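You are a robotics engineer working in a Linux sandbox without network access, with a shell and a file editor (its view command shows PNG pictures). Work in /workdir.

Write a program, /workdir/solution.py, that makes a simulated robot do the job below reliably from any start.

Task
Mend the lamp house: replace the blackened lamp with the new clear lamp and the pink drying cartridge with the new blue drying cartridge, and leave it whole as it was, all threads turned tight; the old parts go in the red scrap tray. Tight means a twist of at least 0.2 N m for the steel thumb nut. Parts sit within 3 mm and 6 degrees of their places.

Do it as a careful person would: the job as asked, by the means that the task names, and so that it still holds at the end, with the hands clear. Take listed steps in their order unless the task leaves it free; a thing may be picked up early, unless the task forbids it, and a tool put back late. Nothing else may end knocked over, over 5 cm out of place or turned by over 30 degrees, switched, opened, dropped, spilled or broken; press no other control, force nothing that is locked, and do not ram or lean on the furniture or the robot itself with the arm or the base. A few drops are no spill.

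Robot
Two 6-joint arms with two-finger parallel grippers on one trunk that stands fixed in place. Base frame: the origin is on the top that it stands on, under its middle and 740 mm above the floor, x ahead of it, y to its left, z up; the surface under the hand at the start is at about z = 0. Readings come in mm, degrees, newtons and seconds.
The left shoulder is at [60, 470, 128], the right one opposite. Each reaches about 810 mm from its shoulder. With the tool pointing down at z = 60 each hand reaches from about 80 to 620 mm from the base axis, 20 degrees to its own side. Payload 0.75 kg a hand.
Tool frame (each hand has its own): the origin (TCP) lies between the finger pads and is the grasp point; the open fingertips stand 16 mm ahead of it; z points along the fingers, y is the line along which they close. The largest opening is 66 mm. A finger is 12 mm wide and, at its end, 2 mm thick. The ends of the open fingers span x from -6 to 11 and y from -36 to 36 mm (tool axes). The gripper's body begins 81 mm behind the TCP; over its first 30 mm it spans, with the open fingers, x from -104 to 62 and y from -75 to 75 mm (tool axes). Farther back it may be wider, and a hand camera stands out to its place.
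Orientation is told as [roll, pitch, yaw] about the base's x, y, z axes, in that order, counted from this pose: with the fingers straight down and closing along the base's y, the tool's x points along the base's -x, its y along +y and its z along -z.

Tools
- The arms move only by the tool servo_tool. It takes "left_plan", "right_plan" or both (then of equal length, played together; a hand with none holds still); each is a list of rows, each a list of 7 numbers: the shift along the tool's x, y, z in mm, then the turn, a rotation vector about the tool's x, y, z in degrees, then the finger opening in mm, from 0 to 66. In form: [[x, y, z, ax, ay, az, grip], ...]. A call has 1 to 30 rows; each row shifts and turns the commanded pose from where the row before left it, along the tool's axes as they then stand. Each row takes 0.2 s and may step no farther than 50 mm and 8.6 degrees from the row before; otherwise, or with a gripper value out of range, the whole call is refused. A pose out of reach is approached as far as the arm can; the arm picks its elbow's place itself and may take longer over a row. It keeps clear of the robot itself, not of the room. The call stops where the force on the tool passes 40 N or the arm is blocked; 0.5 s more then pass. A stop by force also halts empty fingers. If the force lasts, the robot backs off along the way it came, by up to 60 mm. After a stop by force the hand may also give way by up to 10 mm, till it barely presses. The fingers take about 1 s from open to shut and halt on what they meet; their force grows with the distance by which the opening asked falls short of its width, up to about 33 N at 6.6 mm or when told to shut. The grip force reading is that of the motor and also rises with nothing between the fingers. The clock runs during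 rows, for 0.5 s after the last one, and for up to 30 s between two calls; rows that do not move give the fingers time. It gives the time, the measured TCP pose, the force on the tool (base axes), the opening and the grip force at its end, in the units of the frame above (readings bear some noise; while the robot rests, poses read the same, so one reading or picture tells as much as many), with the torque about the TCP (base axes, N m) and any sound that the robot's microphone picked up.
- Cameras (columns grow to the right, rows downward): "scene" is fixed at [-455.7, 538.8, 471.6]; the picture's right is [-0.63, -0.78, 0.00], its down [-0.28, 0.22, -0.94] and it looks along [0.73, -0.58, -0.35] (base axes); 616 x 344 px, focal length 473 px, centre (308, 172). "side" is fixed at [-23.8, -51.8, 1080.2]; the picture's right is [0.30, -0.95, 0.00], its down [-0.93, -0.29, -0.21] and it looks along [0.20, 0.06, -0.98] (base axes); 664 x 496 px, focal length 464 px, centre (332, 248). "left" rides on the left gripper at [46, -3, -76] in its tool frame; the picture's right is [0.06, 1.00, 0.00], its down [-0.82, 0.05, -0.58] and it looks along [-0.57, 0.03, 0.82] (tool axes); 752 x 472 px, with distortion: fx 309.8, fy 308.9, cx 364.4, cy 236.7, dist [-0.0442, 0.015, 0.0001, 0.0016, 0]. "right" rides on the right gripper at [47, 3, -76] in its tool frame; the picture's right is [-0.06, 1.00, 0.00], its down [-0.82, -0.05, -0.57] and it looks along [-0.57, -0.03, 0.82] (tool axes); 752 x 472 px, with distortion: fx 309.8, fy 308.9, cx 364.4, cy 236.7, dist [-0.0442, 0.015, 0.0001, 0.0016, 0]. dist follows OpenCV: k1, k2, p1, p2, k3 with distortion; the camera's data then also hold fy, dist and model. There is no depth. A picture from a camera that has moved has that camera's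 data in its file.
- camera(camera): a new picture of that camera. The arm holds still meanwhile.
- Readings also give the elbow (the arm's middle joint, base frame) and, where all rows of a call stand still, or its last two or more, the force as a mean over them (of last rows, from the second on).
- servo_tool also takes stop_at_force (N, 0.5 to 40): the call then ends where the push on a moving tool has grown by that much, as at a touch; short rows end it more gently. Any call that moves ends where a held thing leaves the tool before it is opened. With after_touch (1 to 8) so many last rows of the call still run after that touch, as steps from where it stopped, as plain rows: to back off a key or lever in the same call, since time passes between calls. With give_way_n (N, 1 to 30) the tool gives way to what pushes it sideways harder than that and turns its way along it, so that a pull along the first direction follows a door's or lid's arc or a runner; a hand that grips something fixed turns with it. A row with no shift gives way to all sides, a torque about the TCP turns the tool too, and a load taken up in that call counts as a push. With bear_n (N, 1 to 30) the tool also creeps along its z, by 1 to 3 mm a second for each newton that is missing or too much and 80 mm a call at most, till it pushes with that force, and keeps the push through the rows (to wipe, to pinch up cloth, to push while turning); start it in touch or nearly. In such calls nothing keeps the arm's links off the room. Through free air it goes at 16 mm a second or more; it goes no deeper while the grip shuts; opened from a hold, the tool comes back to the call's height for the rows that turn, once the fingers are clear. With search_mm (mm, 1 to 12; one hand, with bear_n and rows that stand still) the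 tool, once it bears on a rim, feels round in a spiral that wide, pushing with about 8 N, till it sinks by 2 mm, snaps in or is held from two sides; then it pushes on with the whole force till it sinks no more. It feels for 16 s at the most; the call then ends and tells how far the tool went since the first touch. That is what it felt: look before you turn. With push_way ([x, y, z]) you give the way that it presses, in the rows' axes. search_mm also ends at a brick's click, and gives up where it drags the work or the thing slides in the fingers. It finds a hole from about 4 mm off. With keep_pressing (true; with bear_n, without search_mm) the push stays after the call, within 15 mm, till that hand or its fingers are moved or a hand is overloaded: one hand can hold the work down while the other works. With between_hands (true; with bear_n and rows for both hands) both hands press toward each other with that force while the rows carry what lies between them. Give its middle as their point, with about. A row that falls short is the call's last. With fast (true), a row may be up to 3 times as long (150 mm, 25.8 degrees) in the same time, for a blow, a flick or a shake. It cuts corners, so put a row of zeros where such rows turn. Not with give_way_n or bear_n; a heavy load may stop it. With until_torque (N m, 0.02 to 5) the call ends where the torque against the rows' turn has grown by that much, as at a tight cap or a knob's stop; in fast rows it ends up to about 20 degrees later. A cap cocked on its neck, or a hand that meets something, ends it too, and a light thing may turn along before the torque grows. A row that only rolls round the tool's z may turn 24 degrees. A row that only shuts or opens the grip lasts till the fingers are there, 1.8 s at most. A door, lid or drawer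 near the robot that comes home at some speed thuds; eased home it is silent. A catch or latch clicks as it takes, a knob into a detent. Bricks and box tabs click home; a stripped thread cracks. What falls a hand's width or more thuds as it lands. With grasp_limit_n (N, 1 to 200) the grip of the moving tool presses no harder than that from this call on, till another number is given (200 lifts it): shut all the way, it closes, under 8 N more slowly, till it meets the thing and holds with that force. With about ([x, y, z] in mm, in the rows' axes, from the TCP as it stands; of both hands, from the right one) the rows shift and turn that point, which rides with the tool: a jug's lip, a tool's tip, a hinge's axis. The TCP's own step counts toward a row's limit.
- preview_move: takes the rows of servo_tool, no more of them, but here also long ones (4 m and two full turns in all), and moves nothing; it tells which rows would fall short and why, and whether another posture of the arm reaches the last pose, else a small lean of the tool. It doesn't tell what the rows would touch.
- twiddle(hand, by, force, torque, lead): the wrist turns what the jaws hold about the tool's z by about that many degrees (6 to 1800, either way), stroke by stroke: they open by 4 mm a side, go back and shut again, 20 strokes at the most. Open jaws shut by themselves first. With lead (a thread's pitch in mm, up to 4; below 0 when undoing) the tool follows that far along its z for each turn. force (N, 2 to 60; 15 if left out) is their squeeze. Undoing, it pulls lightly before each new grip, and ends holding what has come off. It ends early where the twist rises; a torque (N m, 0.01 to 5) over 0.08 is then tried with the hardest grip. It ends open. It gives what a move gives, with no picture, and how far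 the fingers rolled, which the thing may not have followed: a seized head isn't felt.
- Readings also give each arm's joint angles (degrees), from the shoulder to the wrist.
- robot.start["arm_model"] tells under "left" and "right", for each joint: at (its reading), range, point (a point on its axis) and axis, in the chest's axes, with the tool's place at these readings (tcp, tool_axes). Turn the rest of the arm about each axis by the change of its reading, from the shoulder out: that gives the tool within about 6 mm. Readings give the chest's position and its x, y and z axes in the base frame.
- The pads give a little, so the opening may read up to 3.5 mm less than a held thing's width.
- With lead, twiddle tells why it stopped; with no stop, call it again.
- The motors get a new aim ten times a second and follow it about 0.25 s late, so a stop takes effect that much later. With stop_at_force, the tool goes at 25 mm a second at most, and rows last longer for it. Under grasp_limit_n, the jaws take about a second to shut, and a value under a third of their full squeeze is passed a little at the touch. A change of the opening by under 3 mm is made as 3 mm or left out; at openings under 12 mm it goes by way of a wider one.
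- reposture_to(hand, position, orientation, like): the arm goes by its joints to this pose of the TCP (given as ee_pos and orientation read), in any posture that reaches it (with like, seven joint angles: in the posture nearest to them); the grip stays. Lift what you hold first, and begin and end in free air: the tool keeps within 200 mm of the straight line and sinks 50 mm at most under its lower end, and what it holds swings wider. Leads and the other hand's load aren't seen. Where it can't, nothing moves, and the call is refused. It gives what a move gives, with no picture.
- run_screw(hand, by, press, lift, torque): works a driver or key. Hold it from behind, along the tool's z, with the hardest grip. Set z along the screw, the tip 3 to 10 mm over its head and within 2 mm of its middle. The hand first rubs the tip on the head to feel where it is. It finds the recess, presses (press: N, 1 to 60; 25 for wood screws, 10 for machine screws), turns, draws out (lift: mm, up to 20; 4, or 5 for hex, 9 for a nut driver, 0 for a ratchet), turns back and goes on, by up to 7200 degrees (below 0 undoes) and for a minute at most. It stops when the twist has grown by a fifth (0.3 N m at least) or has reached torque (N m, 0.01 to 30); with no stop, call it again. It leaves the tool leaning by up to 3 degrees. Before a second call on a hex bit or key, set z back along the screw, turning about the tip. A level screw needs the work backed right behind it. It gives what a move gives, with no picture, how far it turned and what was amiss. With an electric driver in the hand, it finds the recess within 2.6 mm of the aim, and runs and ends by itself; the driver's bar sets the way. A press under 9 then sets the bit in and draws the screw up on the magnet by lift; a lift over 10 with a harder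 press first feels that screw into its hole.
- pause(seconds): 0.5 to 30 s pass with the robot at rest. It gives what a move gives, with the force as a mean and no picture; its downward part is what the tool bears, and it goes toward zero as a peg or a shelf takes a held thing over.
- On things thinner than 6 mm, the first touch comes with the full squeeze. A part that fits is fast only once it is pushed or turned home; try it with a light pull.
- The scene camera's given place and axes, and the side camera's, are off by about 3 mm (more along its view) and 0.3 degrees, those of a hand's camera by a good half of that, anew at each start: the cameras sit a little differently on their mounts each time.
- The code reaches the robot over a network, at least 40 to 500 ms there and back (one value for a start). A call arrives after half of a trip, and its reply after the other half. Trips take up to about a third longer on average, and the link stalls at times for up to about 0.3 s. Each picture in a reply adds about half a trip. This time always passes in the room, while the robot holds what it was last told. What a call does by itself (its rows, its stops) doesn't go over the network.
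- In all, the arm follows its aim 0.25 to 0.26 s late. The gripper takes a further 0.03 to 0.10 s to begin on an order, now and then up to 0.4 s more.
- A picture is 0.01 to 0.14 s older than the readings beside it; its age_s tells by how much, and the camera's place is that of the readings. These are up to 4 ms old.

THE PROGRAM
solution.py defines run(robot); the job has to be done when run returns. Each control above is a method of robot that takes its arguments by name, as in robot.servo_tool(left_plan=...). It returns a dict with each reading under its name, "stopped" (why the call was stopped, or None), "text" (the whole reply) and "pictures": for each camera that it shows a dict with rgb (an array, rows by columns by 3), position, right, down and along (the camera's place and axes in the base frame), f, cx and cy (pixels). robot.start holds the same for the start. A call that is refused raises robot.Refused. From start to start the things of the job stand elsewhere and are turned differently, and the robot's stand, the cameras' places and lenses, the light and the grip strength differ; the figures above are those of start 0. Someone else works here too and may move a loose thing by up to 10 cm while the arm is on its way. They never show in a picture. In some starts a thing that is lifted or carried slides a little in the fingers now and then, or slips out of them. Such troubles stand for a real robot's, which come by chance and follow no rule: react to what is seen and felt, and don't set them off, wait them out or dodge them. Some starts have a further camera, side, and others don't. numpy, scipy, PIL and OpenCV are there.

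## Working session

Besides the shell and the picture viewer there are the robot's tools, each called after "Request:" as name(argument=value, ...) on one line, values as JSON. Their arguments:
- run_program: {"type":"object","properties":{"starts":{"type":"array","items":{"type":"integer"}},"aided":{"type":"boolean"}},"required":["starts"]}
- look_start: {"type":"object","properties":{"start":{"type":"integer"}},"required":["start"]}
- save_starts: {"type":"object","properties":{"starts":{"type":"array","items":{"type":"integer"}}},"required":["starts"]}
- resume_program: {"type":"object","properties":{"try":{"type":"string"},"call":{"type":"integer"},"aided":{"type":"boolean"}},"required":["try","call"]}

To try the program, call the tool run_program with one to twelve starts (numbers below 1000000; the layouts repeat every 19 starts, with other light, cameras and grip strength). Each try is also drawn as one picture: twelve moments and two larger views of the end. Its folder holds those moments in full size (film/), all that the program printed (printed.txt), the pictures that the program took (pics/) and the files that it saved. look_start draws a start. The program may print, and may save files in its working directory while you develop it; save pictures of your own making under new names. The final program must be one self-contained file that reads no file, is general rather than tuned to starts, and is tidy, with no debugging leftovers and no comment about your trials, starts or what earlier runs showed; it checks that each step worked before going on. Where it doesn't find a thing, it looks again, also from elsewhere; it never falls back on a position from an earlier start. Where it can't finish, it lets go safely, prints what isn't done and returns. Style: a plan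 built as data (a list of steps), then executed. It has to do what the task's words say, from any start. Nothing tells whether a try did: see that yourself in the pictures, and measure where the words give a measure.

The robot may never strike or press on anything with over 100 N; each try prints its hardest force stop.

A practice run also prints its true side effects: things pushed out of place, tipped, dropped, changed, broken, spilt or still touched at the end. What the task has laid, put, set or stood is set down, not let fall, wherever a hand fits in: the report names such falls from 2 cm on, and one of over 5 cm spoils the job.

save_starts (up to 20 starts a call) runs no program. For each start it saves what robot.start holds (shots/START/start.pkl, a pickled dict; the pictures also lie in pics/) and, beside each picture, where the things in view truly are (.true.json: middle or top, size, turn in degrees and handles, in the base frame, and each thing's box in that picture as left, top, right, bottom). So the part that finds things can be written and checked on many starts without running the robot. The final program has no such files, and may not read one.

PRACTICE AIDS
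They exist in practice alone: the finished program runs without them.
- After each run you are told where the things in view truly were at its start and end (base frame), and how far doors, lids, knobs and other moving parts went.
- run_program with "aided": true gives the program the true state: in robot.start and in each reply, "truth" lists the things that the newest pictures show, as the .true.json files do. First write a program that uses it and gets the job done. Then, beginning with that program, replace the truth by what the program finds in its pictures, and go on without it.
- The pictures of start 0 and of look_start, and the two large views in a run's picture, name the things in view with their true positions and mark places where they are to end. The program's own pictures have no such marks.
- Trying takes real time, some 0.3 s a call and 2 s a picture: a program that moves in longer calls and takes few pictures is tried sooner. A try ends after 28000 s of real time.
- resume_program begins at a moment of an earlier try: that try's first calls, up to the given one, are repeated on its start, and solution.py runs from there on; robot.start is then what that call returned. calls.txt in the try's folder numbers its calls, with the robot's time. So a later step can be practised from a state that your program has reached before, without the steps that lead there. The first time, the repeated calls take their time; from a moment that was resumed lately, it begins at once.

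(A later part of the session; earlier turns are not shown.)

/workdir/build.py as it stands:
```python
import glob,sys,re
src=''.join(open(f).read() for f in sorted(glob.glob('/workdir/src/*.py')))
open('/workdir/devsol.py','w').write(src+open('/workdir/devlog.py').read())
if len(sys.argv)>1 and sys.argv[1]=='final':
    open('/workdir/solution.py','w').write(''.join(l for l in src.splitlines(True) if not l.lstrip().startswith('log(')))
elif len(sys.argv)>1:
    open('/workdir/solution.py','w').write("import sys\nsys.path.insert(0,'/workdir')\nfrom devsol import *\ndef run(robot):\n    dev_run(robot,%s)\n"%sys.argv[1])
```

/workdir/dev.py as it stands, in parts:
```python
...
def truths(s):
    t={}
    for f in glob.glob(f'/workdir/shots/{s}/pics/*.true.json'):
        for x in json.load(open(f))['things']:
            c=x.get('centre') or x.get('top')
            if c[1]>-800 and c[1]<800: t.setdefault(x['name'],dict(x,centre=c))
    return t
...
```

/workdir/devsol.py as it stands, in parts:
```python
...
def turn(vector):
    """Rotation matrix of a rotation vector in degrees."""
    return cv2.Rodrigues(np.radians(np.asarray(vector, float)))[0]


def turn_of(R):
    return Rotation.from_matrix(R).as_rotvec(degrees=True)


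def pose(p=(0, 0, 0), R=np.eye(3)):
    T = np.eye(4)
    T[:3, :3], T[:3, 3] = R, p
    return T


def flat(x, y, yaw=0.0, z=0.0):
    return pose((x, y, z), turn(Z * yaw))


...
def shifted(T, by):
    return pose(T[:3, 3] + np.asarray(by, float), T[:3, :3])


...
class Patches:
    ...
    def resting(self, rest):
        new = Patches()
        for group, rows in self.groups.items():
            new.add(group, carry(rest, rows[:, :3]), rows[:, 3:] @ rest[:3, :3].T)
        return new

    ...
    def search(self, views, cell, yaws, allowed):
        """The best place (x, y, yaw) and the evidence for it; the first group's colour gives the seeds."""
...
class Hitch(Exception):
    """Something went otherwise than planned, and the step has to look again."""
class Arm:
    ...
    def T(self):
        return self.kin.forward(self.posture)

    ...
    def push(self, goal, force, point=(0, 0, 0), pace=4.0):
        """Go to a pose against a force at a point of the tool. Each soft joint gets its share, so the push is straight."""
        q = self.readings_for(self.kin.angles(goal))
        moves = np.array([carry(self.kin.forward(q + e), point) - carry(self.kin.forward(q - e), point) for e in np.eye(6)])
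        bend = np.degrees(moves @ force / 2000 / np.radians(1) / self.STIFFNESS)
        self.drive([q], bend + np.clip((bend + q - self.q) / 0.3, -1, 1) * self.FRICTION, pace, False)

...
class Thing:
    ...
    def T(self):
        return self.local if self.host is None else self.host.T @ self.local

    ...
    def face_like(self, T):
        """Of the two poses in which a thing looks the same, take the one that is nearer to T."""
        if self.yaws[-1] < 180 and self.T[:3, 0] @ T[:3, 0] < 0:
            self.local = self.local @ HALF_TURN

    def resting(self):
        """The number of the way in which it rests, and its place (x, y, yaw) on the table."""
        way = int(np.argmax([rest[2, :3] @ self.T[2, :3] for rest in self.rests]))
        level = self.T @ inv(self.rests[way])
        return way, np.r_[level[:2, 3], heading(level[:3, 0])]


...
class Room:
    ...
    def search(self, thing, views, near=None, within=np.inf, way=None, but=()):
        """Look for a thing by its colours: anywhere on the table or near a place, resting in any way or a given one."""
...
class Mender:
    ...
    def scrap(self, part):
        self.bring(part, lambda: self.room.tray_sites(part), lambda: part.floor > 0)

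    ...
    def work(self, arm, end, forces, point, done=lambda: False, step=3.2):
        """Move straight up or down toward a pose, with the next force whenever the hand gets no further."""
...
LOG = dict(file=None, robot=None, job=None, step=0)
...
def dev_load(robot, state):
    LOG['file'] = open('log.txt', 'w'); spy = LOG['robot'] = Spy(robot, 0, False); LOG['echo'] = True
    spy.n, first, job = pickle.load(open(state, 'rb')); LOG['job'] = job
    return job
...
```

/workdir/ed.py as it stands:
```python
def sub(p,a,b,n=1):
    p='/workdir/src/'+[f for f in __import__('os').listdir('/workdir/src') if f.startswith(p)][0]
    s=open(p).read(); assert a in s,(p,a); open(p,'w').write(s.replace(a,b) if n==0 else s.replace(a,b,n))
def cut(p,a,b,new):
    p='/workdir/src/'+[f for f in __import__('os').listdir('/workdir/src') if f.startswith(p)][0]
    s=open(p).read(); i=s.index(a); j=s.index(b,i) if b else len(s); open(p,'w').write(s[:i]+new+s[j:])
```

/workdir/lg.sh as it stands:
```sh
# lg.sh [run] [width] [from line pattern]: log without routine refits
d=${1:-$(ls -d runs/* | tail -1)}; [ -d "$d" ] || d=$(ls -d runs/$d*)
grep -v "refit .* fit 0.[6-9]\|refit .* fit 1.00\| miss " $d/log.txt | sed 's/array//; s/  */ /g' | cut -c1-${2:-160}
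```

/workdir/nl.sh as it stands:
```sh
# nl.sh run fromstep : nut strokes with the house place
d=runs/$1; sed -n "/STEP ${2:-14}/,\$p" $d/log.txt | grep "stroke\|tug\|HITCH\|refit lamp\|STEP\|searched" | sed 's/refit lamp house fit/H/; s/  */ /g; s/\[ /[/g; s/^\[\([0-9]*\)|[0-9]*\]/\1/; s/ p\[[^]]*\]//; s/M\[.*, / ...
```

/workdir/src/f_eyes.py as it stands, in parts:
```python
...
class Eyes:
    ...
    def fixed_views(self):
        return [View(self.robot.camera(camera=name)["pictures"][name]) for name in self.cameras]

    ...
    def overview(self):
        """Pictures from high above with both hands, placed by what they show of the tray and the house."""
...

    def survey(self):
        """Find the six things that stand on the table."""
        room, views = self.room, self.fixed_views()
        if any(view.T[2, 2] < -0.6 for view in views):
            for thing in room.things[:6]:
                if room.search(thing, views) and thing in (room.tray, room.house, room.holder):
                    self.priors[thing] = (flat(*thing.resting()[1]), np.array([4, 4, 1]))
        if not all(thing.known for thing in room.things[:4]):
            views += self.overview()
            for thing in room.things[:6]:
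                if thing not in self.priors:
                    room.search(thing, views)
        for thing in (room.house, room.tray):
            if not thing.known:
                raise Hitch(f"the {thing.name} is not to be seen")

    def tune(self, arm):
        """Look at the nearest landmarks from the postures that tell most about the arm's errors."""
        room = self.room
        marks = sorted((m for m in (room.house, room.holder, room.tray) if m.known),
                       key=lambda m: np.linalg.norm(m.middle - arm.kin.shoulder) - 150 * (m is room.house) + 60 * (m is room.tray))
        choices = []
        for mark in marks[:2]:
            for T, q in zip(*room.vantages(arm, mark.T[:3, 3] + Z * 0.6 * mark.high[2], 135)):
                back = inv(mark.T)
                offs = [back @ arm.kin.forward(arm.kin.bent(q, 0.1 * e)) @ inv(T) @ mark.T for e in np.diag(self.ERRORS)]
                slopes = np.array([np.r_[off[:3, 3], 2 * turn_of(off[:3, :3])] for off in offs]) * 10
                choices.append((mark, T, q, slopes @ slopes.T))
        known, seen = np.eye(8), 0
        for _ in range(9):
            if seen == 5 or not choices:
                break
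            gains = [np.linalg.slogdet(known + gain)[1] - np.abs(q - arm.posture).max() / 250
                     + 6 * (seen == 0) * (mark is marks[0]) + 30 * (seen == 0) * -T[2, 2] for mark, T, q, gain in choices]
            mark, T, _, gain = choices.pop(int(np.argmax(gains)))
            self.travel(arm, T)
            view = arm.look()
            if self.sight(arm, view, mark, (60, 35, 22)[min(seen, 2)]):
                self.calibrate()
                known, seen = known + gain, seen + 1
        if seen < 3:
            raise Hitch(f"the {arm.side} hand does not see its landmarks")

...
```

Request:
run_program(starts=[46,6,7,11,0,2], aided=true)

```text
start 46: the program ran to its end; ended at 187 s after 52 calls; force stops 0; side effects: none; picture: runs/046_start46/film.png
truly, at the start (base frame, mm): lamp house base middle [45.0, 164.0, 52.0], turned -49.0 degrees; lamp hood middle [48.0, 167.0, 75.0], turned -49.0 degrees; blue drying cartridge middle [129.0, 3.0, 10.0], turned -142.0 degrees; clear lamp middle [290.0, 19.0, 14.0], turned 14.0 degrees; steel thumb nut middle [17.0, 203.0, 104.0], turned -49.0 degrees; steel thumb nut middle [80.0, 131.0, 104.0], turned -49.0 degrees; lamp scrap top [30.0, -240.0, 4.0], turned -90.0 degrees; spares holder middle [180.0, -240.0, 10.0], turned -90.0 degrees; leaflet middle [434.0, 50.0, 133.0], turned -90.0 degrees; leaflet middle [389.0, -890.0, 133.0], turned -90.0 degrees
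truly, at the end (base frame, mm): lamp house base middle [45.0, 164.0, 52.0], turned -49.0 degrees; lamp hood middle [48.0, 167.0, 75.0], turned -49.0 degrees; blue drying cartridge middle [129.0, 3.0, 10.0], turned -142.0 degrees; clear lamp middle [290.0, 19.0, 14.0], turned 14.0 degrees; steel thumb nut middle [17.0, 203.0, 104.0], turned -49.0 degrees; steel thumb nut middle [80.0, 131.0, 104.0], turned -49.0 degrees; lamp scrap top [30.0, -240.0, 4.0], turned -90.0 degrees; spares holder middle [180.0, -240.0, 10.0], turned -90.0 degrees; red scrap tray middle [30.0, -240.0, 15.0], turned -90.0 degrees; leaflet middle [434.0, 50.0, 133.0], turned -90.0 degrees
calls 52 wall 237 cpu 57

start 6: the program ran to its end; ended at 177 s after 51 calls; force stops 0; side effects: none; picture: runs/046_start6/film.png
truly, at the start (base frame, mm): lamp house base middle [139.0, 7.0, 52.0], turned 74.0 degrees; lamp hood middle [134.0, 8.0, 75.0], turned 74.0 degrees; blue drying cartridge middle [74.0, -135.0, 10.0], turned -136.0 degrees; clear lamp middle [-105.0, 161.0, 14.0], turned 116.0 degrees; steel thumb nut middle [121.0, -38.0, 104.0], turned 74.0 degrees; steel thumb nut middle [148.0, 54.0, 104.0], turned 74.0 degrees; lamp scrap top [170.0, 240.0, 4.0], turned 90.0 degrees; red scrap tray middle [170.0, 240.0, 15.0], turned 90.0 degrees; spares holder middle [20.0, 240.0, 10.0], turned 90.0 degrees
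truly, at the end (base frame, mm): lamp house base middle [139.0, 7.0, 52.0], turned 74.0 degrees; lamp hood middle [134.0, 8.0, 75.0], turned 74.0 degrees; blue drying cartridge middle [74.0, -135.0, 10.0], turned -136.0 degrees; clear lamp middle [-105.0, 161.0, 14.0], turned 116.0 degrees; steel thumb nut middle [121.0, -38.0, 104.0], turned 74.0 degrees; steel thumb nut middle [148.0, 54.0, 104.0], turned 74.0 degrees; lamp scrap top [170.0, 240.0, 4.0], turned 90.0 degrees; red scrap tray middle [170.0, 240.0, 15.0], turned 90.0 degrees; spares holder middle [20.0, 240.0, 10.0], turned 90.0 degrees; leaflet middle [-201.0, -124.0, 133.0], turned 86.0 degrees
calls 51 wall 238 cpu 59

start 7: the program ran to its end; ended at 174 s after 52 calls; force stops 0; side effects: none; picture: runs/046_start7/film.png
truly, at the start (base frame, mm): lamp house base middle [28.0, -171.0, 52.0], turned 73.0 degrees; lamp hood middle [24.0, -170.0, 75.0], turned 73.0 degrees; blue drying cartridge middle [117.0, 8.0, 10.0], turned -109.0 degrees; clear lamp middle [-109.0, 11.0, 14.0], turned -116.0 degrees; steel thumb nut middle [10.0, -216.0, 104.0], turned 73.0 degrees; steel thumb nut middle [38.0, -124.0, 104.0], turned 73.0 degrees; lamp scrap top [70.0, 240.0, 4.0], turned 90.0 degrees
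truly, at the end (base frame, mm): lamp house base middle [28.0, -171.0, 52.0], turned 73.0 degrees; lamp hood middle [24.0, -170.0, 75.0], turned 73.0 degrees; blue drying cartridge middle [117.0, 8.0, 10.0], turned -109.0 degrees; clear lamp middle [-109.0, 11.0, 14.0], turned -116.0 degrees; steel thumb nut middle [10.0, -216.0, 104.0], turned 73.0 degrees; steel thumb nut middle [38.0, -124.0, 104.0], turned 73.0 degrees; lamp scrap top [70.0, 240.0, 4.0], turned 90.0 degrees; leaflet middle [-316.0, -19.0, 133.0], turned 94.0 degrees; red scrap tray middle [70.0, 240.0, 15.0], turned 90.0 degrees
calls 52 wall 216 cpu 51

start 11: the program ran to its end; ended at 162 s after 50 calls; force stops 0; side effects: none; picture: runs/046_start11/film.png
truly, at the start (base frame, mm): lamp house base middle [459.0, -74.0, 52.0], turned 55.0 degrees; lamp hood middle [455.0, -71.0, 75.0], turned 55.0 degrees; blue drying cartridge middle [222.0, 245.0, 10.0], turned -103.0 degrees; clear lamp middle [424.0, 88.0, 14.0], turned 28.0 degrees; steel thumb nut middle [427.0, -110.0, 104.0], turned 55.0 degrees; steel thumb nut middle [483.0, -32.0, 104.0], turned 55.0 degrees; lamp scrap top [470.0, 240.0, 4.0], turned 90.0 degrees; leaflet middle [186.0, -118.0, 133.0], turned 86.0 degrees; spares holder middle [320.0, 240.0, 10.0], turned 90.0 degrees; red scrap tray middle [470.0, 240.0, 15.0], turned 90.0 degrees
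truly, at the end (base frame, mm): lamp house base middle [459.0, -74.0, 52.0], turned 55.0 degrees; lamp hood middle [455.0, -71.0, 75.0], turned 55.0 degrees; blue drying cartridge middle [222.0, 245.0, 10.0], turned -103.0 degrees; clear lamp middle [424.0, 88.0, 14.0], turned 28.0 degrees; steel thumb nut middle [427.0, -110.0, 104.0], turned 55.0 degrees; steel thumb nut middle [483.0, -32.0, 104.0], turned 55.0 degrees; lamp scrap top [470.0, 240.0, 4.0], turned 90.0 degrees; leaflet middle [186.0, -118.0, 133.0], turned 86.0 degrees; spares holder middle [320.0, 240.0, 10.0], turned 90.0 degrees; red scrap tray middle [470.0, 240.0, 15.0], turned 90.0 degrees
calls 50 wall 227 cpu 55

start 0: the program ran to its end; ended at 170 s after 50 calls; force stops 0; side effects: none; picture: runs/046_start0/film.png
truly, at the start (base frame, mm): lamp house base middle [140.0, 173.0, 52.0], turned -88.0 degrees; lamp hood middle [145.0, 173.0, 75.0], turned -88.0 degrees; blue drying cartridge middle [168.0, -30.0, 10.0], turned 14.0 degrees; clear lamp middle [237.0, -293.0, 14.0], turned 1.0 degrees; steel thumb nut middle [144.0, 221.0, 104.0], turned -88.0 degrees; steel thumb nut middle [147.0, 125.0, 104.0], turned -88.0 degrees; lamp scrap top [30.0, -240.0, 4.0], turned -90.0 degrees; leaflet middle [405.0, 113.0, 133.0], turned -78.0 degrees; spares holder middle [189.0, -295.0, 10.0], turned -63.0 degrees; leaflet middle [389.0, -890.0, 133.0], turned -90.0 degrees
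truly, at the end (base frame, mm): lamp house base middle [140.0, 173.0, 52.0], turned -88.0 degrees; lamp hood middle [145.0, 173.0, 75.0], turned -88.0 degrees; blue drying cartridge middle [168.0, -30.0, 10.0], turned 14.0 degrees; clear lamp middle [237.0, -293.0, 14.0], turned 1.0 degrees; steel thumb nut middle [144.0, 221.0, 104.0], turned -88.0 degrees; steel thumb nut middle [147.0, 125.0, 104.0], turned -88.0 degrees; lamp scrap top [30.0, -240.0, 4.0], turned -90.0 degrees; red scrap tray middle [30.0, -240.0, 15.0], turned -90.0 degrees; spares holder middle [189.0, -295.0, 10.0], turned -63.0 degrees; leaflet middle [405.0, 113.0, 133.0], turned -78.0 degrees
calls 50 wall 232 cpu 56

start 2: the program ran to its end; ended at 168 s after 51 calls; force stops 0; side effects: none; picture: runs/046_start2/film.png
truly, at the start (base frame, mm): lamp house base middle [127.0, 194.0, 52.0], turned -101.0 degrees; lamp hood middle [131.0, 193.0, 75.0], turned -101.0 degrees; blue drying cartridge middle [107.0, 38.0, 10.0], turned -1.0 degrees; clear lamp middle [90.0, -118.0, 14.0], turned -124.0 degrees; steel thumb nut middle [140.0, 240.0, 104.0], turned -101.0 degrees; steel thumb nut middle [123.0, 146.0, 104.0], turned -101.0 degrees; lamp scrap top [30.0, -240.0, 4.0], turned -90.0 degrees; spares holder middle [180.0, -240.0, 10.0], turned -90.0 degrees; leaflet middle [378.0, -68.0, 133.0], turned -88.0 degrees; leaflet middle [389.0, -890.0, 133.0], turned -90.0 degrees
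truly, at the end (base frame, mm): lamp house base middle [127.0, 194.0, 52.0], turned -101.0 degrees; lamp hood middle [131.0, 193.0, 75.0], turned -101.0 degrees; blue drying cartridge middle [107.0, 38.0, 10.0], turned -1.0 degrees; clear lamp middle [90.0, -118.0, 14.0], turned -124.0 degrees; steel thumb nut middle [140.0, 240.0, 104.0], turned -101.0 degrees; steel thumb nut middle [123.0, 146.0, 104.0], turned -101.0 degrees; lamp scrap top [30.0, -240.0, 4.0], turned -90.0 degrees; spares holder middle [180.0, -240.0, 10.0], turned -90.0 degrees; red scrap tray middle [30.0, -240.0, 15.0], turned -90.0 degrees; leaflet middle [378.0, -68.0, 133.0], turned -88.0 degrees
calls 51 wall 231 cpu 60
```

```bash
cd /workdir && cat > wc.py <<'E'
import sys,glob,re,numpy as np
sys.path.insert(0,'/workdir'); import dev
names=['leaflet','red scrap tray','lamp house base','spares holder','blue drying cartridge','clear lamp']
EXTRA={6:{'leaflet':(-201,-124,86)},7:{'leaflet':(-316,-19,94),'red scrap tray':(70,240,90),'spares holder':(-80,240,90)}}
for d in sorted(glob.glob('runs/%s_*'%sys.argv[1])):
    s=int(d.split('start')[1])%19; tr={k:(*(v.get('centre') or v.get('top'))[:2],v['yaw']) for k,v in dev.truths(s).items()}; tr.update(EXTRA.get(s,{}))
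    if 'red scrap tray' not in tr: tr['red scrap tray']=tr['lamp scrap']
    txt=open(d+'/log.txt').read()
    for l in re.findall('WORLD (.*)',txt):
        out=[]
        for n,m in zip(names,re.findall(r'\[([^]]*)\]|(\?)',l)):
            if m[1]: out.append(n[:5]+' ?'); continue
            p=np.array(m[0].split(),float); t=tr.get(n)
            out.append('%s %d/%d'%(n[:5],np.hypot(*(p[:2]-t[:2])),(p[2]-t[2]+45)%90-45) if t else n[:5]+str(p))
        print(d[9:],' | '.join(out),'hitches',txt.count('HITCH'))
E
python3 wc.py 046; grep -h "search" runs/046_start7/log.txt runs/046_start11/log.txt | tail -40 | cut -c1-80
```

```text
start0 leafl 2/0 | red s 4/0 | lamp  2/0 | spare 3/0 | blue  3/1 | clear 2/4 hitches 0
start0 leafl 2/0 | red s 4/0 | lamp  2/0 | spare 4/0 | blue  3/1 | clear 2/4 hitches 0
start11 leafl 6/-2 | red s 10/-1 | lamp  2/-1 | spare 10/-1 | blue  9/1 | clear 6/8 hitches 0
start11 leafl 6/-2 | red s 8/-1 | lamp  2/-1 | spare 8/-1 | blue  9/1 | clear 6/8 hitches 0
start2 leafl 8/1 | red s 3/0 | lamp  8/0 | spare 4/0 | blue  2/-6 | clear 5/-8 hitches 0
start2 leafl 8/1 | red s 2/0 | lamp  7/0 | spare 4/0 | blue  2/-6 | clear 5/-8 hitches 0
start46 leafl 5/1 | red s 2/0 | lamp  7/0 | spare 3/0 | blue  3/5 | clear 2/7 hitches 0
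start46 leafl 5/1 | red s 2/0 | lamp  8/0 | spare 2/0 | blue  3/5 | clear 2/7 hitches 0
start6 leafl 15/-1 | red s 11/1 | lamp  13/1 | spare 11/1 | blue  6/3 | clear 9/-15 hitches 0
start6 leafl 15/-1 | red s 12/1 | lamp  14/1 | spare 13/1 | blue  6/3 | clear 9/-15 hitches 0
start7 leafl 12/-1 | red s 4/0 | lamp  5/0 | spare 3/0 | blue  3/4 | clear 2/9 hitches 0
start7 leafl 12/-1 | red s 3/0 | lamp  6/0 | spare 1/0 | blue  3/4 | clear 2/9 hitches 0
[9|011] search tray 0 [ 57.2 228.8  98.1] 0.68
[9|011] search lamp house 0 [-234.3   93.   149.6] 0.07
[11|013] search lamp house 0 None 0.00
[14|017] search lamp house 0 None 0.00
[17|021] search lamp house 0 [  31.6 -167.4   72.1] 0.83
[20|026] search tray 0 [ 98.1 234.7  91.6] 0.67
[22|029] search tray 0 [ 49.  262.4 179.1] 0.40
[25|033] search tray 0 None 0.00
[28|037] search leaflet 0 [-318.    -6.6   94.3] 3.45
[28|037] search holder 0 [-77.5 246.6  90. ] 3.18
[28|037] search blue cartridge 1 [119.1  11.5  74.5] 3.94
[28|037] search clear lamp 1 [-111.    12.3  163.2] 2.48
[9|012] search tray 0 [ 293.3 -374.    99.4] 0.30
[9|012] search lamp house 0 [156.2  39.6  62.4] 0.27
[11|014] search tray 0 [447.8 207.8  86.1] 0.54
[11|014] search lamp house 0 [444.5 -65.5  59.3] 0.80
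[14|018] search tray 0 None 0.00
[17|022] search tray 0 None 0.00
[17|022] search lamp house 0 None 0.00
[20|027] search tray 0 None 0.00
[20|027] search lamp house 0 None 0.00
[22|029] search tray 0 [450. 180.  80.] 0.65
[25|033] search tray 0 None 0.00
[28|037] search tray 0 None 0.00
[28|037] search lamp house 0 None 0.00
[28|037] search leaflet 0 [ 187.9 -123.9   83.9] 2.62
[28|037] search holder 0 [327.7 240.6  85.8] 2.85
[28|037] search blue cartridge 1 [231.1 247.7  77.8] 3.95
[28|037] search clear lamp 1 [429.5  86.9 306.2] 2.75
```

```bash
cd /workdir && python3 - <<'E'
from ed import *
cut('f','    def survey(self):','    def tune(self, arm):','''    def survey(self):
        """Find the six things that stand on the table; a fixed camera that looks down on them anchors the landmarks."""
        room, fixed = self.room, self.fixed_views()
        views = fixed + self.overview()
        for thing in room.things[:6]:
            if thing not in self.priors:
                room.search(thing, views)
        for thing in (room.house, room.tray):
            if not thing.known:
                raise Hitch(f"the {thing.name} is not to be seen")
        for mark in (room.tray, room.house, room.holder):
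            before = mark.place
            if mark.known and any(view.T[2, 2] < -0.6 for view in fixed) and room.search(mark, fixed, mark.middle, 30):
                mark.face_like(before)
                if gap(mark.T, before)[1] < 6:
                    self.priors[mark] = (flat(*mark.resting()[1]), np.array([4, 4, 1]))
                mark.put(before)

''')
E
for r in 43 39 47; do echo == $r; grep "STEP\|refit lamp house" runs/044_start$r/log.txt | sed 's/  */ /g' | awk '/STEP/{print last, $0; next}{last=$0; sub(/.*@/,"@",last)}' | cut -c1-70; done; sed -n '/STEP 16/,$p' runs/044_start39/log.txt | sed 's/  */ /g' | cut -c1-150; bash lg.sh runs/044_start47 | sed -n '/STEP 11/,/STEP 12/p' | head -22
```

```text
== 43
 [0|] STEP 0 raise the hands cpu 0 wall 0
 [6|008] STEP 1 find the things cpu 0 wall 8
 [8|010] STEP 2 calibrate the left arm cpu 13 wall 60
 [18|024] STEP 3 calibrate the right arm cpu 15 wall 99
 [30|040] STEP 4 bring the lamp house within reach cpu 18 wall 129
 [30|040] STEP 5 take off a thumb nut cpu 18 wall 129
@[162.4 104.6 0.7] [124|152] STEP 6 take off a thumb nut cpu 27 wall 3
@[157.3 111.1 0.4] [207|243] STEP 7 take off the hood cpu 35 wall 560
@[158.7 111.2 0.3] [233|270] STEP 8 tell the lamp from the cartridge c
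@[158.7 111.2 0.3] [235|272] STEP 9 put the blackened lamp in the tray
@[157.4 111.1 0.9] [267|306] STEP 10 fit the clear lamp cpu 44 wall 67
@[157.3 111.4 0.1] [337|379] STEP 11 put the pink cartridge in the tra
@[162.7 112.9 0.6] [372|415] STEP 12 fit the blue cartridge cpu 64 wal
@[159.5 115.9 0.5] [470|509] STEP 13 put on the hood cpu 79 wall 1057
@[159.2 115.8 -0. ] [495|541] STEP 14 put on and tighten a thumb nut c
@[158.1 117.6 0.5] [583|628] STEP 15 put on and tighten a thumb nut cp
@[150.2 121.2 0.4] [695|743] STEP 16 put the lamp house back cpu 96 wa
@[148.1 124.5 0.1] [708|760] STEP 17 take the hands clear cpu 97 wall 
== 39
 [0|] STEP 0 raise the hands cpu 0 wall 0
 [6|007] STEP 1 find the things cpu 0 wall 10
 [8|009] STEP 2 calibrate the left arm cpu 16 wall 73
 [18|023] STEP 3 calibrate the right arm cpu 18 wall 109
 [30|039] STEP 4 bring the lamp house within reach cpu 21 wall 140
 [30|039] STEP 5 take off a thumb nut cpu 21 wall 140
@[199.6 127.2 -0.5] [141|170] STEP 6 take off a thumb nut cpu 30 wall 
@[200.2 127.3 0.7] [210|246] STEP 7 take off the hood cpu 37 wall 636
@[199.9 127.2 -0.1] [232|269] STEP 8 tell the lamp from the cartridge 
@[199.9 127.2 -0.1] [234|271] STEP 9 put the blackened lamp in the tra
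@[199. 128.1 -1.3] [258|296] STEP 10 fit the clear lamp cpu 45 wall 72
@[199.7 127.2 0.5] [315|349] STEP 11 put the pink cartridge in the tra
@[199.6 128.4 0.1] [374|416] STEP 12 fit the blue cartridge cpu 65 wal
@[199.6 127.6 0.3] [458|495] STEP 13 put on the hood cpu 83 wall 1090
@[200.3 127.8 -0.2] [491|537] STEP 14 put on and tighten a thumb nut c
@[198.7 127.2 0.6] [567|611] STEP 15 put on and tighten a thumb nut cp
@[205.1 136.9 0.5] [665|711] STEP 16 put the lamp house back cpu 100 w
@[204. 140.5 -0. ] [682|733] STEP 17 take the hands clear cpu 104 wall
== 47
 [0|] STEP 0 raise the hands cpu 0 wall 0
 [6|007] STEP 1 find the things cpu 0 wall 9
 [8|009] STEP 2 calibrate the left arm cpu 12 wall 65
 [18|023] STEP 3 calibrate the right arm cpu 14 wall 96
 [30|039] STEP 4 bring the lamp house within reach cpu 16 wall 124
 [30|039] STEP 5 take off a thumb nut cpu 16 wall 124
@[215.8 110.3 0.3] [133|162] STEP 6 take off a thumb nut cpu 26 wall 3
@[211.6 114. -0.1] [212|249] STEP 7 take off the hood cpu 33 wall 568
@[211.2 114.7 -0.1] [236|274] STEP 8 tell the lamp from the cartridge 
@[211.2 114.7 -0.1] [238|276] STEP 9 put the blackened lamp in the tra
@[210.2 113.8 0.8] [265|304] STEP 10 fit the clear lamp cpu 44 wall 65
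@[213.6 113.5 -0.4] [331|372] STEP 11 put the pink cartridge in the tr
@[214. 113.4 0.7] [373|415] STEP 12 fit the blue cartridge cpu 65 wall
@[206.7 101.6 -0.2] [432|468] STEP 13 put on the hood cpu 74 wall 950
@[206.1 101.3 -1.2] [464|509] STEP 14 put on and tighten a thumb nut c
@[206.5 101.5 1. ] [543|586] STEP 15 put on and tighten a thumb nut cp
@[194.4 105.3 0.1] [667|714] STEP 16 put the lamp house back cpu 91 wa
@[194.4 105.3 0.1] [667|714] STEP 17 take the hands clear cpu 91 wall 
[665|711] STEP 16 put the lamp house back cpu 100 wall 1523
[667|718] refit lamp house fit 0.77/293 [ 0.1 0.2 -0.4] [ 0.4 -0.2 0.1] @[205.3 137.1 -0.4]
[667|718] approach 47.13 35.00
[669|720] refit lamp house fit 0.64/231 [ 0.1 -0.4 0.2] [ 0.4 -0.2 0.1] @[205.3 136.7 0.2]
[672|723] refit lamp house fit 0.51/157 [ 0.8 -0.8 -1. ] [-0.1 -0.6 -0.5] @[206. 135.8 -1. ]
[672|723] miss [ 0.4 0.7 -0.3]
[673|723] grip lamp house 9.50
[674|723] slid p[207.9 137.8 116.1] w12.2 F[-7.9 -7.8 1.9] M[-0.2, -0.04, 0.73] 
[678|729] refit lamp house fit 0.26/102 [-2.3 9.4 0.5] [-0.7 -0.1 1.4] @[205.7 148.6 0.5]
[678|729] refit lamp house fit 0.25/102 [-2.5 10.4 0.6] [-0.1 -0. 1.4] @[205.9 149.6 0.6]
[678|729] search lamp house 0 [198.5 139.6 174.4] 0.39
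[678|729] HITCH the lamp house is not where it was
[680|731] search lamp house 0 [199.2 130.4 55.6] 0.87
[682|733] refit lamp house fit 0.75/385 [-0.8 1.2 -0. ] [ 0.3 -0. 12.8] @[204. 140.5 -0. ]
[682|733] STEP 17 take the hands clear cpu 104 wall 1560
[331|372] STEP 11 put the pink cartridge in the tray cpu 59 wall 778
[333|374] plan pink cartridge right g55 c0.3->[ 82. -302. 14.]T 7.92
[336|377] refit thumb nut fit 0.52/80 [ 0.2 8.2 -2.9] [ 0.1 -0. 0. ] @[215.3 276.1 19.9] T:err[14.3 3.1 2.4] tilt 179.9/0
[336|377] refit thumb nut fit 0.51/46 [1.8 2.3 0.1] [ 0.1 0.1 -0. ] @[272.6 238.2 0.1] T:err[10.6 -4.9 -0.4] tilt 0.1/0
[336|377] refit thumb nut fit 0.57/52 [ 1.3 -1.6 -0.1] [-0. -0. 0.] @[268.7 241.2 17.1] T:err[ 6.7 -1.8 -0.4] tilt 180.0/0
[336|377] approach 16.20 2.88
[343|383] grip pink cartridge 18.60
[344|383] work 5 14.82 p[200.5 89.9 69.8] w18.6 F[ 1.7 1. -11.9] M[0.21, -0.09, -0.07] 
[345|383] work 9 14.62 p[200.6 89.8 70. ] w18.6 F[ 0.4 2.1 -13.4] M[-0.19, 0.31, 0.06] 
[346|383] work 12 14.61 p[200.5 90. 70. ] w18.6 F[ -0.5 -1.1 -18.2] M[-0.06, 0.03, 0.06] 
[347|383] work 15 13.36 p[200.8 90.6 71.2] w18.6 F[ 0.4 2. -20.4] M[-0.06, 0.39, 0.12] 
[348|383] work 15 12.95 p[200.9 90.7 71.6] w18.6 F[ 1.2 1.3 -21. ] M[-0.07, 0.27, 0.18] 
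[349|383] work 18 12.36 p[200.8 90.8 72.2] w18.6 F[ -1.2 0.5 -23. ] M[-0.16, 0.28, 0.25] 
[350|383] work 22 11.12 p[201.1 91.5 73.4] w18.6 F[ -0.5 1.8 -25.2] M[-0.13, 0.27, 0.18] 
[351|383] work 22 10.21 p[201.1 91.8 74.3] w18.6 F[ 0. 3.8 -26.7] M[-0.07, 0.19, 0.2] 
[352|383] work 26 8.78 p[201.4 92.5 75.7] w18.6 F[ -1. 8.4 -29.7] M[-0.15, 0.38, 0.14] 
[353|383] work 26 8.16 p[201.4 92.5 76.3] w18.6 F[ -0.1 6.2 -30.1] M[-0.13, 0.28, 0.2] 
[354|383] work 30 4.07 p[202.2 94.8 80.3] w18.6 F[ 0.6 11.6 -31.5] M[-0.16, 0.39, 0.11] 
[355|383] ! stopped in row 3 (right hand): the arm was blocked (hand on something outside)
[355|383] work 30 10.66 p[200.1 92.4 73.8] w18.6 F[-0.7 -3.4 -1.6] M[-0.14, 0.43, 0.22] 
[356|383] pulled 4.73 p[199.9 88.4 74.3] w18.6 F[ 1.4 15.7 -19. ] M[0.25, 0.06, 0.21] 
[357|383] ! stopped in row 6 (right hand): the force on the tool passed its limit at 40 N (the readings are from after the
```

```bash
cd /workdir && bash lg.sh runs/044_start47 | sed -n '/STEP 11/,/STEP 12/p' | tail -n +23 | head -14; python3 - <<'E'
import glob,re
for d in sorted(glob.glob('/workdir/runs/04[14]_*')):
    t=open(d+'/log.txt').read(); out=[]
    for k in (9,11):
        m=re.search(r'STEP %d (.*?)(pulled.*?\n)'%k,t,re.S)
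        if m:
            w=re.findall(r'work (\d+) ([-\d.]+) .*?F\[\s*([-\d.]+)\s+([-\d.]+)\s+([-\d.]+)',m.group(1)); g=re.search(r'(left|right) g(\d+)',m.group(1))
            out.append('%s%s '%(g.group(1)[0],g.group(2))+' '.join('%s:%.0f(%.0f)'%(a,15-float(b),-float(e)) for a,b,c,_,e in w))
    print(d[-11:],'\n   '.join(out))
E
```

```text
[357|383] HITCH the right arm was stopped: stopped in row 6 (right hand): the force on the tool passed its limit at 40 N (the readings are from after the stop);
[361|403] plan pink cartridge right g55 c0.3->[ 82. -302. 14.]T 3.17
[364|406] in hand pink cartridge fit 0.81/93 [ 0. -0.4 -0.9] [0. 2.4 0. ] @[ 88.2 -300.8 62.5] T:err[ 2.2 -1.9 0.9] tilt 86.7/86
[366|406] work 1.50 16.17 p[ 81.9 -260.9 37.6] w18.6 F[1.5 0.9 2.3] M[-0.1, 0.03, 0.05] 
[367|406] work 1.50 8.78 p[ 81.7 -261.1 30.2] w18.6 F[0.7 1.2 2. ] M[-0.09, 0.0, 0.08] 
[368|406] work 1.50 1.99 p[ 81.4 -262.9 23.4] w18.6 F[1.1 2.1 2.6] M[-0.08, 0.04, 0.12] 
[369|406] work 1.50 0.30 p[ 81.2 -263.2 21.5] w18.6 F[-0.2 -4. 4.5] M[-0.01, 0.06, 0.06] 
[369|406] set down pink cartridge 0.19 p[ 81.2 -263.2 21.5] w18.6 F[-0.2 -4. 4.5] M[-0.01, 0.06, 0.06] 
[373|415] STEP 12 fit the blue cartridge cpu 65 wall 857
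041_start11 r55 5:0(10) 9:-0(16) 12:23(4)
   l66 5:-0(9) 9:-0(15) 12:1(16) 12:2(17) 15:2(19) 18:7(20) 18:9(21) 18:10(20) 22:84(3)
041_start12 l55 5:3(7) 5:7(7) 5:15(5)
   r46 5:0(12) 9:0(14) 12:2(14) 12:2(17) 15:3(18) 18:4(22) 22:4(23) 26:11(22) 26:77(4)
041_start13 r46 5:-0(13) 9:17(4)
   r55 5:-0(12) 9:0(16) 12:1(17) 15:2(20) 15:3(22) 18:37(4)
041_start14 l55 5:5(5) 5:12(4) 5:18(4)
   l38 5:0(16) 9:0(18) 12:2(17) 12:3(17) 12:4(18) 15:11(11) 15:24(5)
041_start15 r46 5:0(14) 9:19(2)
   r55 5:0(11) 9:1(16) 12:2(17) 12:4(16) 12:5(17) 15:37(3)
041_start16 r46 5:6(5) 5:16(4)
   r55 5:0(12) 9:2(12) 9:2(14) 12:4(16) 12:4(17) 15:7(15) 15:38(5)
041_start17 l46 5:0(12) 9:15(5)
   r46 5:0(8) 9:0(11) 12:1(10) 15:3(18) 15:35(4)
/041_start6 l46 5:1(14) 9:17(3)
   l46 5:1(15) 9:1(16) 12:2(20) 15:8(17) 15:36(4)
/041_start7 r46 5:5(5) 5:12(5) 5:19(6)
   l46 5:0(13) 9:1(14) 12:2(16) 15:3(18) 15:3(20) 18:5(20) 18:5(23) 22:8(23) 22:9(21) 22:11(20) 22:11(23) 26:83(2)
/041_start9 
044_start39 l46 5:7(4) 5:14(5)
   l46 5:0(10) 9:3(13) 9:4(14) 9:7(13) 9:19(5)
044_start40 r46 5:0(12) 9:27(3)
   r46 5:0(10) 9:0(14) 12:1(15) 15:2(18) 18:3(21) 22:5(22) 22:6(23) 26:8(23) 26:10(24) 26:97(1)
044_start41 r46 5:4(3) 5:8(6) 5:15(4)
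   r55 5:0(9) 9:1(14) 12:1(16) 15:2(20) 18:4(24) 18:4(24) 22:6(25) 22:7(27) 26:11(27) 26:73(3)
044_start42 r55 5:4(6) 5:7(6) 5:14(5)
   r66 5:1(6) 9:5(14) 9:29(3)
044_start43 l55 5:-0(14) 9:-0(18) 12:16(4)
   r66 5:-0(11) 9:0(14) 12:1(17) 15:2(20) 15:2(19) 18:4(21) 18:5(21) 22:10(22) 22:66(3)
044_start44 l46 5:0(13) 9:16(4)
   l46 5:0(12) 9:1(15) 12:1(17) 15:4(17) 15:5(20) 15:8(18) 15:35(2)
044_start46 
044_start47 l55 5:6(6) 5:13(4) 5:20(5)
   r55 5:0(12) 9:0(13) 12:0(18) 15:2(20) 15:2(21) 18:3(23) 22:4(25) 22:5(27) 26:6(30) 26:7(30) 30:11(32) 30:4(2)
044_start48 r46 5:0(11) 9:20(4)
   l55 5:1(13) 9:4(13) 9:8(13) 9:17(5)
044_start51 r46 5:-0(12) 9:16(4)
   r55 5:2(9) 5:4(13) 5:6(11) 5:7(11) 9:26(4)
044_start56 l55 5:0(17) 9:9(5) 9:17(4)
   r55 5:-0(11) 9:0(13) 12:2(16) 12:2(16) 15:3(18) 15:4(17) 18:7(19) 18:8(19) 22:77(3)
044_start57 r46 5:0(9) 9:29(4)
   r46 5:1(4) 9:5(14) 9:37(4)
```

```bash
cd /workdir && ls runs/044_start47 | grep state | tr '\n' ' '; python3 build.py; cat > solution.py <<'E'
import sys
sys.path.insert(0,'/workdir')
from devsol import *
def run(robot):
    job=dev_load(robot,'/workdir/runs/044_start47/state_331_step11.pkl'); room=job.room
    def pull(arm,part):
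        start=arm.T; push=arm.push
        def spy(*a,**k):
            push(*a,**k); c=LOG['robot'].camera(camera='scene')
            print('%.0f'%a[1][2],arm.T[:3,3]-start[:3,3],arm.force,[(t['centre'],t.get('tilt',0)) for t in c['truth'] if 'pink' in t['name'] or 'base' in t['name']])
        arm.push=spy
        job.work(arm, shifted(start, Z * 15), (5, 9, 12, 15, 18, 22, 26, 30), part.local[:3, 3])
        raise SystemExit
    job.pull=pull
    try: job.scrap(room.old_cartridge)
    except SystemExit: pass
E
```

```text
state_0_step0.pkl state_133_step6.pkl state_18_step3.pkl state_212_step7.pkl state_236_step8.pkl state_238_step9.pkl state_265_step10.pkl state_30_step4.pkl state_30_step5.pkl state_322_mount.pkl state_331_step11.pkl state_373_step12.pkl state_402_mount.pkl state_432_step13.pkl state_454_mount.pkl state_464_step14.pkl state_488_mount.pkl state_543_step15.pkl state_566_mount.pkl state_667_step16.pkl state_667_step17.pkl state_669_end.pkl state_6_step1.pkl state_8_step2.pkl 
```

Request:
resume_program(try="runs/044_start47", call=331, aided=true)

```text
start 47: the program ran to its end; ended at 679 s after 35 calls; force stops 0; side effects: lamp drier old is still touched; picture: runs/047_start47/film.png
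truly, at the start (base frame, mm): lamp house base middle [212.0, 113.0, 52.0], turned -113.0 degrees; lamp hood middle [217.0, 111.0, 75.0], turned -113.0 degrees; blue drying cartridge middle [270.0, -38.0, 10.0], turned -99.0 degrees; clear lamp middle [149.0, -28.0, 14.0], turned 108.0 degrees; steel thumb nut middle [235.0, 155.0, 104.0], turned -113.0 degrees; steel thumb nut middle [198.0, 67.0, 104.0], turned -113.0 degrees; lamp scrap top [80.0, -240.0, 4.0], turned -90.0 degrees; leaflet middle [435.0, 13.0, 133.0], turned -92.0 degrees; spares holder middle [230.0, -240.0, 10.0], turned -90.0 degrees; red scrap tray middle [80.0, -240.0, 15.0], turned -90.0 degrees
truly, at the end (base frame, mm): lamp house base middle [201.0, 124.0, 52.0], turned -116.0 degrees; lamp hood middle [22.0, 211.0, 45.0], turned -90.0 degrees; blue drying cartridge middle [270.0, -38.0, 10.0], turned -99.0 degrees; clear lamp middle [213.0, 137.0, 59.0], turned -127.0 degrees; steel thumb nut middle [262.0, 243.0, 9.0], turned 150.0 degrees; steel thumb nut middle [201.0, 273.0, 9.0], turned -139.0 degrees; blackened lamp middle [83.0, -202.0, 18.0], turned -170.0 degrees; pink drying cartridge middle [199.0, 106.0, 73.0], turned -116.0 degrees; lamp scrap top [80.0, -240.0, 4.0], turned -90.0 degrees; leaflet middle [435.0, 13.0, 133.0], turned -92.0 degrees; spares holder middle [230.0, -240.0, 10.0], turned -90.0 degrees; red scrap tray middle [80.0, -240.0, 15.0], turned -90.0 degrees
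5 [0.2 0.1 0.2] [  0.5  -3.1 -11.5] [([200.0, 120.0, 52.0], 0), ([196.0, 99.0, 54.0], 1)]
9 [ 0.5 -0.   0.4] [  0.   -1.9 -12.7] [([200.0, 120.0, 52.0], 0), ([196.0, 99.0, 54.0], 1)]
12 [ 0.6 -0.   0.8] [  0.5   4.1 -17.6] [([200.0, 120.0, 52.0], 0), ([196.0, 99.0, 55.0], 0)]
15 [0.6 0.1 1.6] [  0.2   1.7 -19.5] [([200.0, 120.0, 53.0], 0), ([196.0, 99.0, 56.0], 1)]
18 [0.4 0.7 2.2] [ -1.7   0.4 -21.9] [([201.0, 120.0, 53.0], 0), ([196.0, 99.0, 56.0], 0)]
22 [0.7 1.4 3.9] [ -1.2   1.5 -24.1] [([201.0, 121.0, 54.0], 1), ([196.0, 100.0, 58.0], 1)]
22 [0.6 1.7 5. ] [ -0.8   1.6 -24.6] [([201.0, 122.0, 54.0], 2), ([196.0, 101.0, 59.0], 1)]
22 [0.8 2.2 6.1] [  0.    6.3 -26.8] [([201.0, 122.0, 55.0], 2), ([196.0, 101.0, 60.0], 1)]
26 [1.3 3.3 7.9] [  0.1   9.7 -28.3] [([202.0, 124.0, 56.0], 3), ([197.0, 102.0, 62.0], 1)]
26 [1.1 3.5 8.7] [  0.1   8.5 -31. ] [([202.0, 124.0, 56.0], 3), ([197.0, 102.0, 63.0], 1)]
30 [ 3.6  7.4 20.3] [0.9 1.  2. ] [([201.0, 124.0, 52.0], 0), ([200.0, 106.0, 73.0], 1)]
```

```bash
cd /workdir && cat > solution.py <<'E'
import sys
sys.path.insert(0,'/workdir')
from devsol import *
def run(robot):
    job=dev_load(robot,'/workdir/runs/044_start47/state_331_step11.pkl'); room=job.room
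    def pull(arm,part):
        start=arm.T; push=arm.push; foot=part.T[:3,3]
        def spy(*a,**k):
            push(*a,**k); c=LOG['robot'].camera(camera='scene')
            print('%.0f'%a[1][2],part.T[:3,3]-foot,turn_of(arm.T[:3,:3]@start[:3,:3].T),arm.force,[(t['centre'],t.get('tilt',0),t['yaw']) for t in c['truth'] if 'pink' in t['name'] or 'base' in t['name']])
        for k in range(10):
            rise=part.T[2,3]-foot[2]
            if rise>14: break
            T=pose(foot+Z*(rise+2),turn(Z*12*(-1)**k))@pose(-foot)@start
            spy(T,Z*9,part.local[:3,3])
        raise SystemExit
    job.pull=pull
    try: job.scrap(room.old_cartridge)
    except SystemExit: pass
E
```

```text
(no output)
```

Request:
resume_program(try="runs/044_start47", call=331, aided=true)

```text
start 47: the program ran to its end; ended at 667 s after 21 calls; force stops 0; side effects: lamp drier old is still touched; picture: runs/048_start47/film.png
truly, at the start (base frame, mm): lamp house base middle [212.0, 113.0, 52.0], turned -113.0 degrees; lamp hood middle [217.0, 111.0, 75.0], turned -113.0 degrees; blue drying cartridge middle [270.0, -38.0, 10.0], turned -99.0 degrees; clear lamp middle [149.0, -28.0, 14.0], turned 108.0 degrees; steel thumb nut middle [235.0, 155.0, 104.0], turned -113.0 degrees; steel thumb nut middle [198.0, 67.0, 104.0], turned -113.0 degrees; lamp scrap top [80.0, -240.0, 4.0], turned -90.0 degrees; leaflet middle [435.0, 13.0, 133.0], turned -92.0 degrees; spares holder middle [230.0, -240.0, 10.0], turned -90.0 degrees; red scrap tray middle [80.0, -240.0, 15.0], turned -90.0 degrees
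truly, at the end (base frame, mm): lamp house base middle [195.0, 118.0, 52.0], turned -122.0 degrees; lamp hood middle [22.0, 211.0, 45.0], turned -90.0 degrees; blue drying cartridge middle [270.0, -38.0, 10.0], turned -99.0 degrees; clear lamp middle [208.0, 130.0, 59.0], turned -133.0 degrees; steel thumb nut middle [262.0, 243.0, 9.0], turned 150.0 degrees; steel thumb nut middle [201.0, 273.0, 9.0], turned -139.0 degrees; blackened lamp middle [83.0, -202.0, 18.0], turned -170.0 degrees; pink drying cartridge middle [198.0, 105.0, 84.0], turned -129.0 degrees; lamp scrap top [80.0, -240.0, 4.0], turned -90.0 degrees; leaflet middle [435.0, 13.0, 133.0], turned -92.0 degrees; spares holder middle [230.0, -240.0, 10.0], turned -90.0 degrees; red scrap tray middle [80.0, -240.0, 15.0], turned -90.0 degrees
9 [0.9 0.9 0.4] [ 0.  -0.1 11.6] [  0.5   7.7 -11.9] [([200.0, 120.0, 52.0], 0, -116.0), ([196.0, 99.0, 54.0], 0, -104.0)]
9 [-8.2  2.3  3.9] [ -0.2  -0.7 -10.2] [ -1.2 -14.1  -9.2] [([194.0, 122.0, 52.0], 0, -123.0), ([187.0, 101.0, 58.0], 2, -126.0)]
9 [-7.8  5.   5.7] [ 0.2  0.2 12.7] [ -0.1  14.5 -14.1] [([194.0, 122.0, 52.0], 0, -124.0), ([188.0, 103.0, 59.0], 5, -105.0)]
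9 [ 3.6  7.  30.1] [  1.8  -1.9 -11.1] [ 0.3 -7.8  0.6] [([195.0, 118.0, 52.0], 0, -122.0), ([198.0, 105.0, 84.0], 2, -129.0)]
```

```bash
cd /workdir; bash nl.sh 044_start39 5 | head -22; bash nl.sh 044_start47 15;  bash nl.sh 044_start43 15
```

```text
30 STEP 5 take off a thumb nut cpu 21 wall 140 
46 stroke -329.41 1.27 w24.8 F[1.2 -2.7 -0.1] M-0.1]  @[191.3 115.4 -0.3]
55 stroke -329.15 1.08 w24.5 F[1.1 0.7 -0.6] M-0.12]  @[192.8 116.5 -0.2]
75 stroke -329.13 0.65 w24.8 F[1.5 -3.4 4.3] M-0.13]  @[195.1 119.5 -0.5]
82 stroke -329.33 1.29 w24.8 F[4.3 -3.4 0.2] M-0.09]  @[195.2 119.5 -0.4]
94 stroke -329.35 1.04 w24.5 F[1.7 -3. -5.6] M-0.08]  @[196.9 121.8 -0.4]
111 stroke -329.55 1.57 w24.5 F[2.6 -3.2 -7.7] M-0.08]  @[197.5 123.8 -0.4]
128 stroke -329.71 8.20 w24.5 F[-0.3 -0.5 -3.8] M-0.05]  @[199.6 127.2 -0.5]
141 STEP 6 take off a thumb nut cpu 30 wall 452 
153 stroke -329.38 0.75 w24.1 F[1.3 -2.7 6.9] M-0.07]  @[200.5 126.5 0.9]
162 stroke -329.26 0.63 w24.1 F[1.6 -0.5 5.6] M-0.1]  @[200.2 126.8 0.7]
168 stroke -328.85 0.96 w24.1 F[3.1 -7.3 0. ] M-0.12]  @[200.4 126.7 0.7]
174 stroke -328.88 1.08 w24.8 F[2.6 -6.3 1.1] M-0.11]  @[200.5 126.4 0.8]
180 stroke -329.19 1.24 w24.8 F[3.3 -10.2 -6.6] M-0.05]  @[200. 126.8 -0.2]
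189 stroke -329.48 1.32 w24.8 F[0.6 -4.6 -3.1] M-0.07]  @[200.2 127. 0.7]
197 stroke -329.30 8.58 w24.8 F[-0.1 -0.3 -4. ] M-0.06]  @[200.2 127.3 0.7]
210 STEP 7 take off the hood cpu 37 wall 636 
232 STEP 8 tell the lamp from the cartridge cpu 41 wall 677 @[199.9 127.2 -0.1]
234 STEP 9 put the blackened lamp in the tray cpu 42 wall 683 
258 STEP 10 fit the clear lamp cpu 45 wall 727 @[199. 128.1 -1.3]
315 STEP 11 put the pink cartridge in the tray cpu 55 wall 829 @[199.7 127.2 0.5]
374 STEP 12 fit the blue cartridge cpu 65 wall 933 @[199.6 128.4 0.1]
543 STEP 15 put on and tighten a thumb nut cpu 82 wall 1150 
569 first stroke 329.27 -1.44 w24.3 F[1.4 -4.9 5. ] M0.07]  @[205.5 103.2 0.2]
570 tug 0.04 w24.3 F[-0.8 -2.5 -7.2] M0.02]  
582 stroke 329.28 0.91 w24.3 F[-0.1 -3.6 1.9] M0.08]  @[205.7 103.5 -0.5]
602 stroke 329.69 1.83 w24.3 F[1.2 -3.2 2.9] M0.1]  @[201.3 104.1 -1. ]
608 stroke 329.12 2.75 w24.3 F[-1.8 -3.5 2.9] M0.09]  @[201.7 103.5 -0.9]
631 stroke 329.01 3.66 w24.3 F[0. -3.8 6.6] M0.08]  @[196.7 105.1 -1. ]
639 stroke 329.15 4.57 w24.3 F[0.7 -4.2 2.4] M0.07]  @[196.7 105.1 -0.9]
652 stroke 329.38 5.49 w24.3 F[-0.8 -2. 4.1] M0.11]  @[193.9 105.6 -1.1]
659 stroke 22.05 6.40 w24.3 F[-0.2 2.1 0. ] M-0.34]  @[193.7 105.8 -0.7]
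665 stroke 1.83 6.46 w24.3 F[0.2 1.2 -0.2] M-0.31]  @[194.4 105.3 0.1]
667 STEP 16 put the lamp house back cpu 91 wall 1419 
667 STEP 17 take the hands clear cpu 91 wall 1419 
583 STEP 15 put on and tighten a thumb nut cpu 88 wall 1268 
613 first stroke 328.28 -1.49 w24.3 F[1.2 -5.6 6. ] M0.11]  @[158.5 117.8 0.6]
614 tug 0.14 w24.3 F[-0.6 -1.1 -6.1] M0.05]  
627 stroke 329.17 0.91 w24.3 F[-1.2 -2.1 0.2] M0.15]  @[157.6 118. -0.5]
638 stroke 329.16 1.83 w24.5 F[-2.3 1.2 3.5] M0.1]  @[155.2 118.8 -0.4]
660 stroke 329.01 2.74 w24.7 F[1.1 0.8 4.6] M0.12]  @[151.1 120.5 -0.4]
668 stroke 329.26 3.65 w24.3 F[-1.4 -1.8 1.1] M0.1]  @[151.6 120.4 -0.6]
679 stroke 329.05 4.57 w24.7 F[0. -3.4 1.4] M0.08]  @[149.9 121.4 -0.3]
687 stroke 234.46 5.48 w24.7 F[-0.2 1.6 -0.5] M-0.28]  @[149.5 121.6 -0.5]
693 stroke 1.23 6.13 w24.7 F[0. 1.9 -0.5] M-0.27]  @[150.2 121.2 0.4]
695 STEP 16 put the lamp house back cpu 96 wall 1503 
708 STEP 17 take the hands clear cpu 97 wall 1532 @[148.1 124.5 0.1]
```

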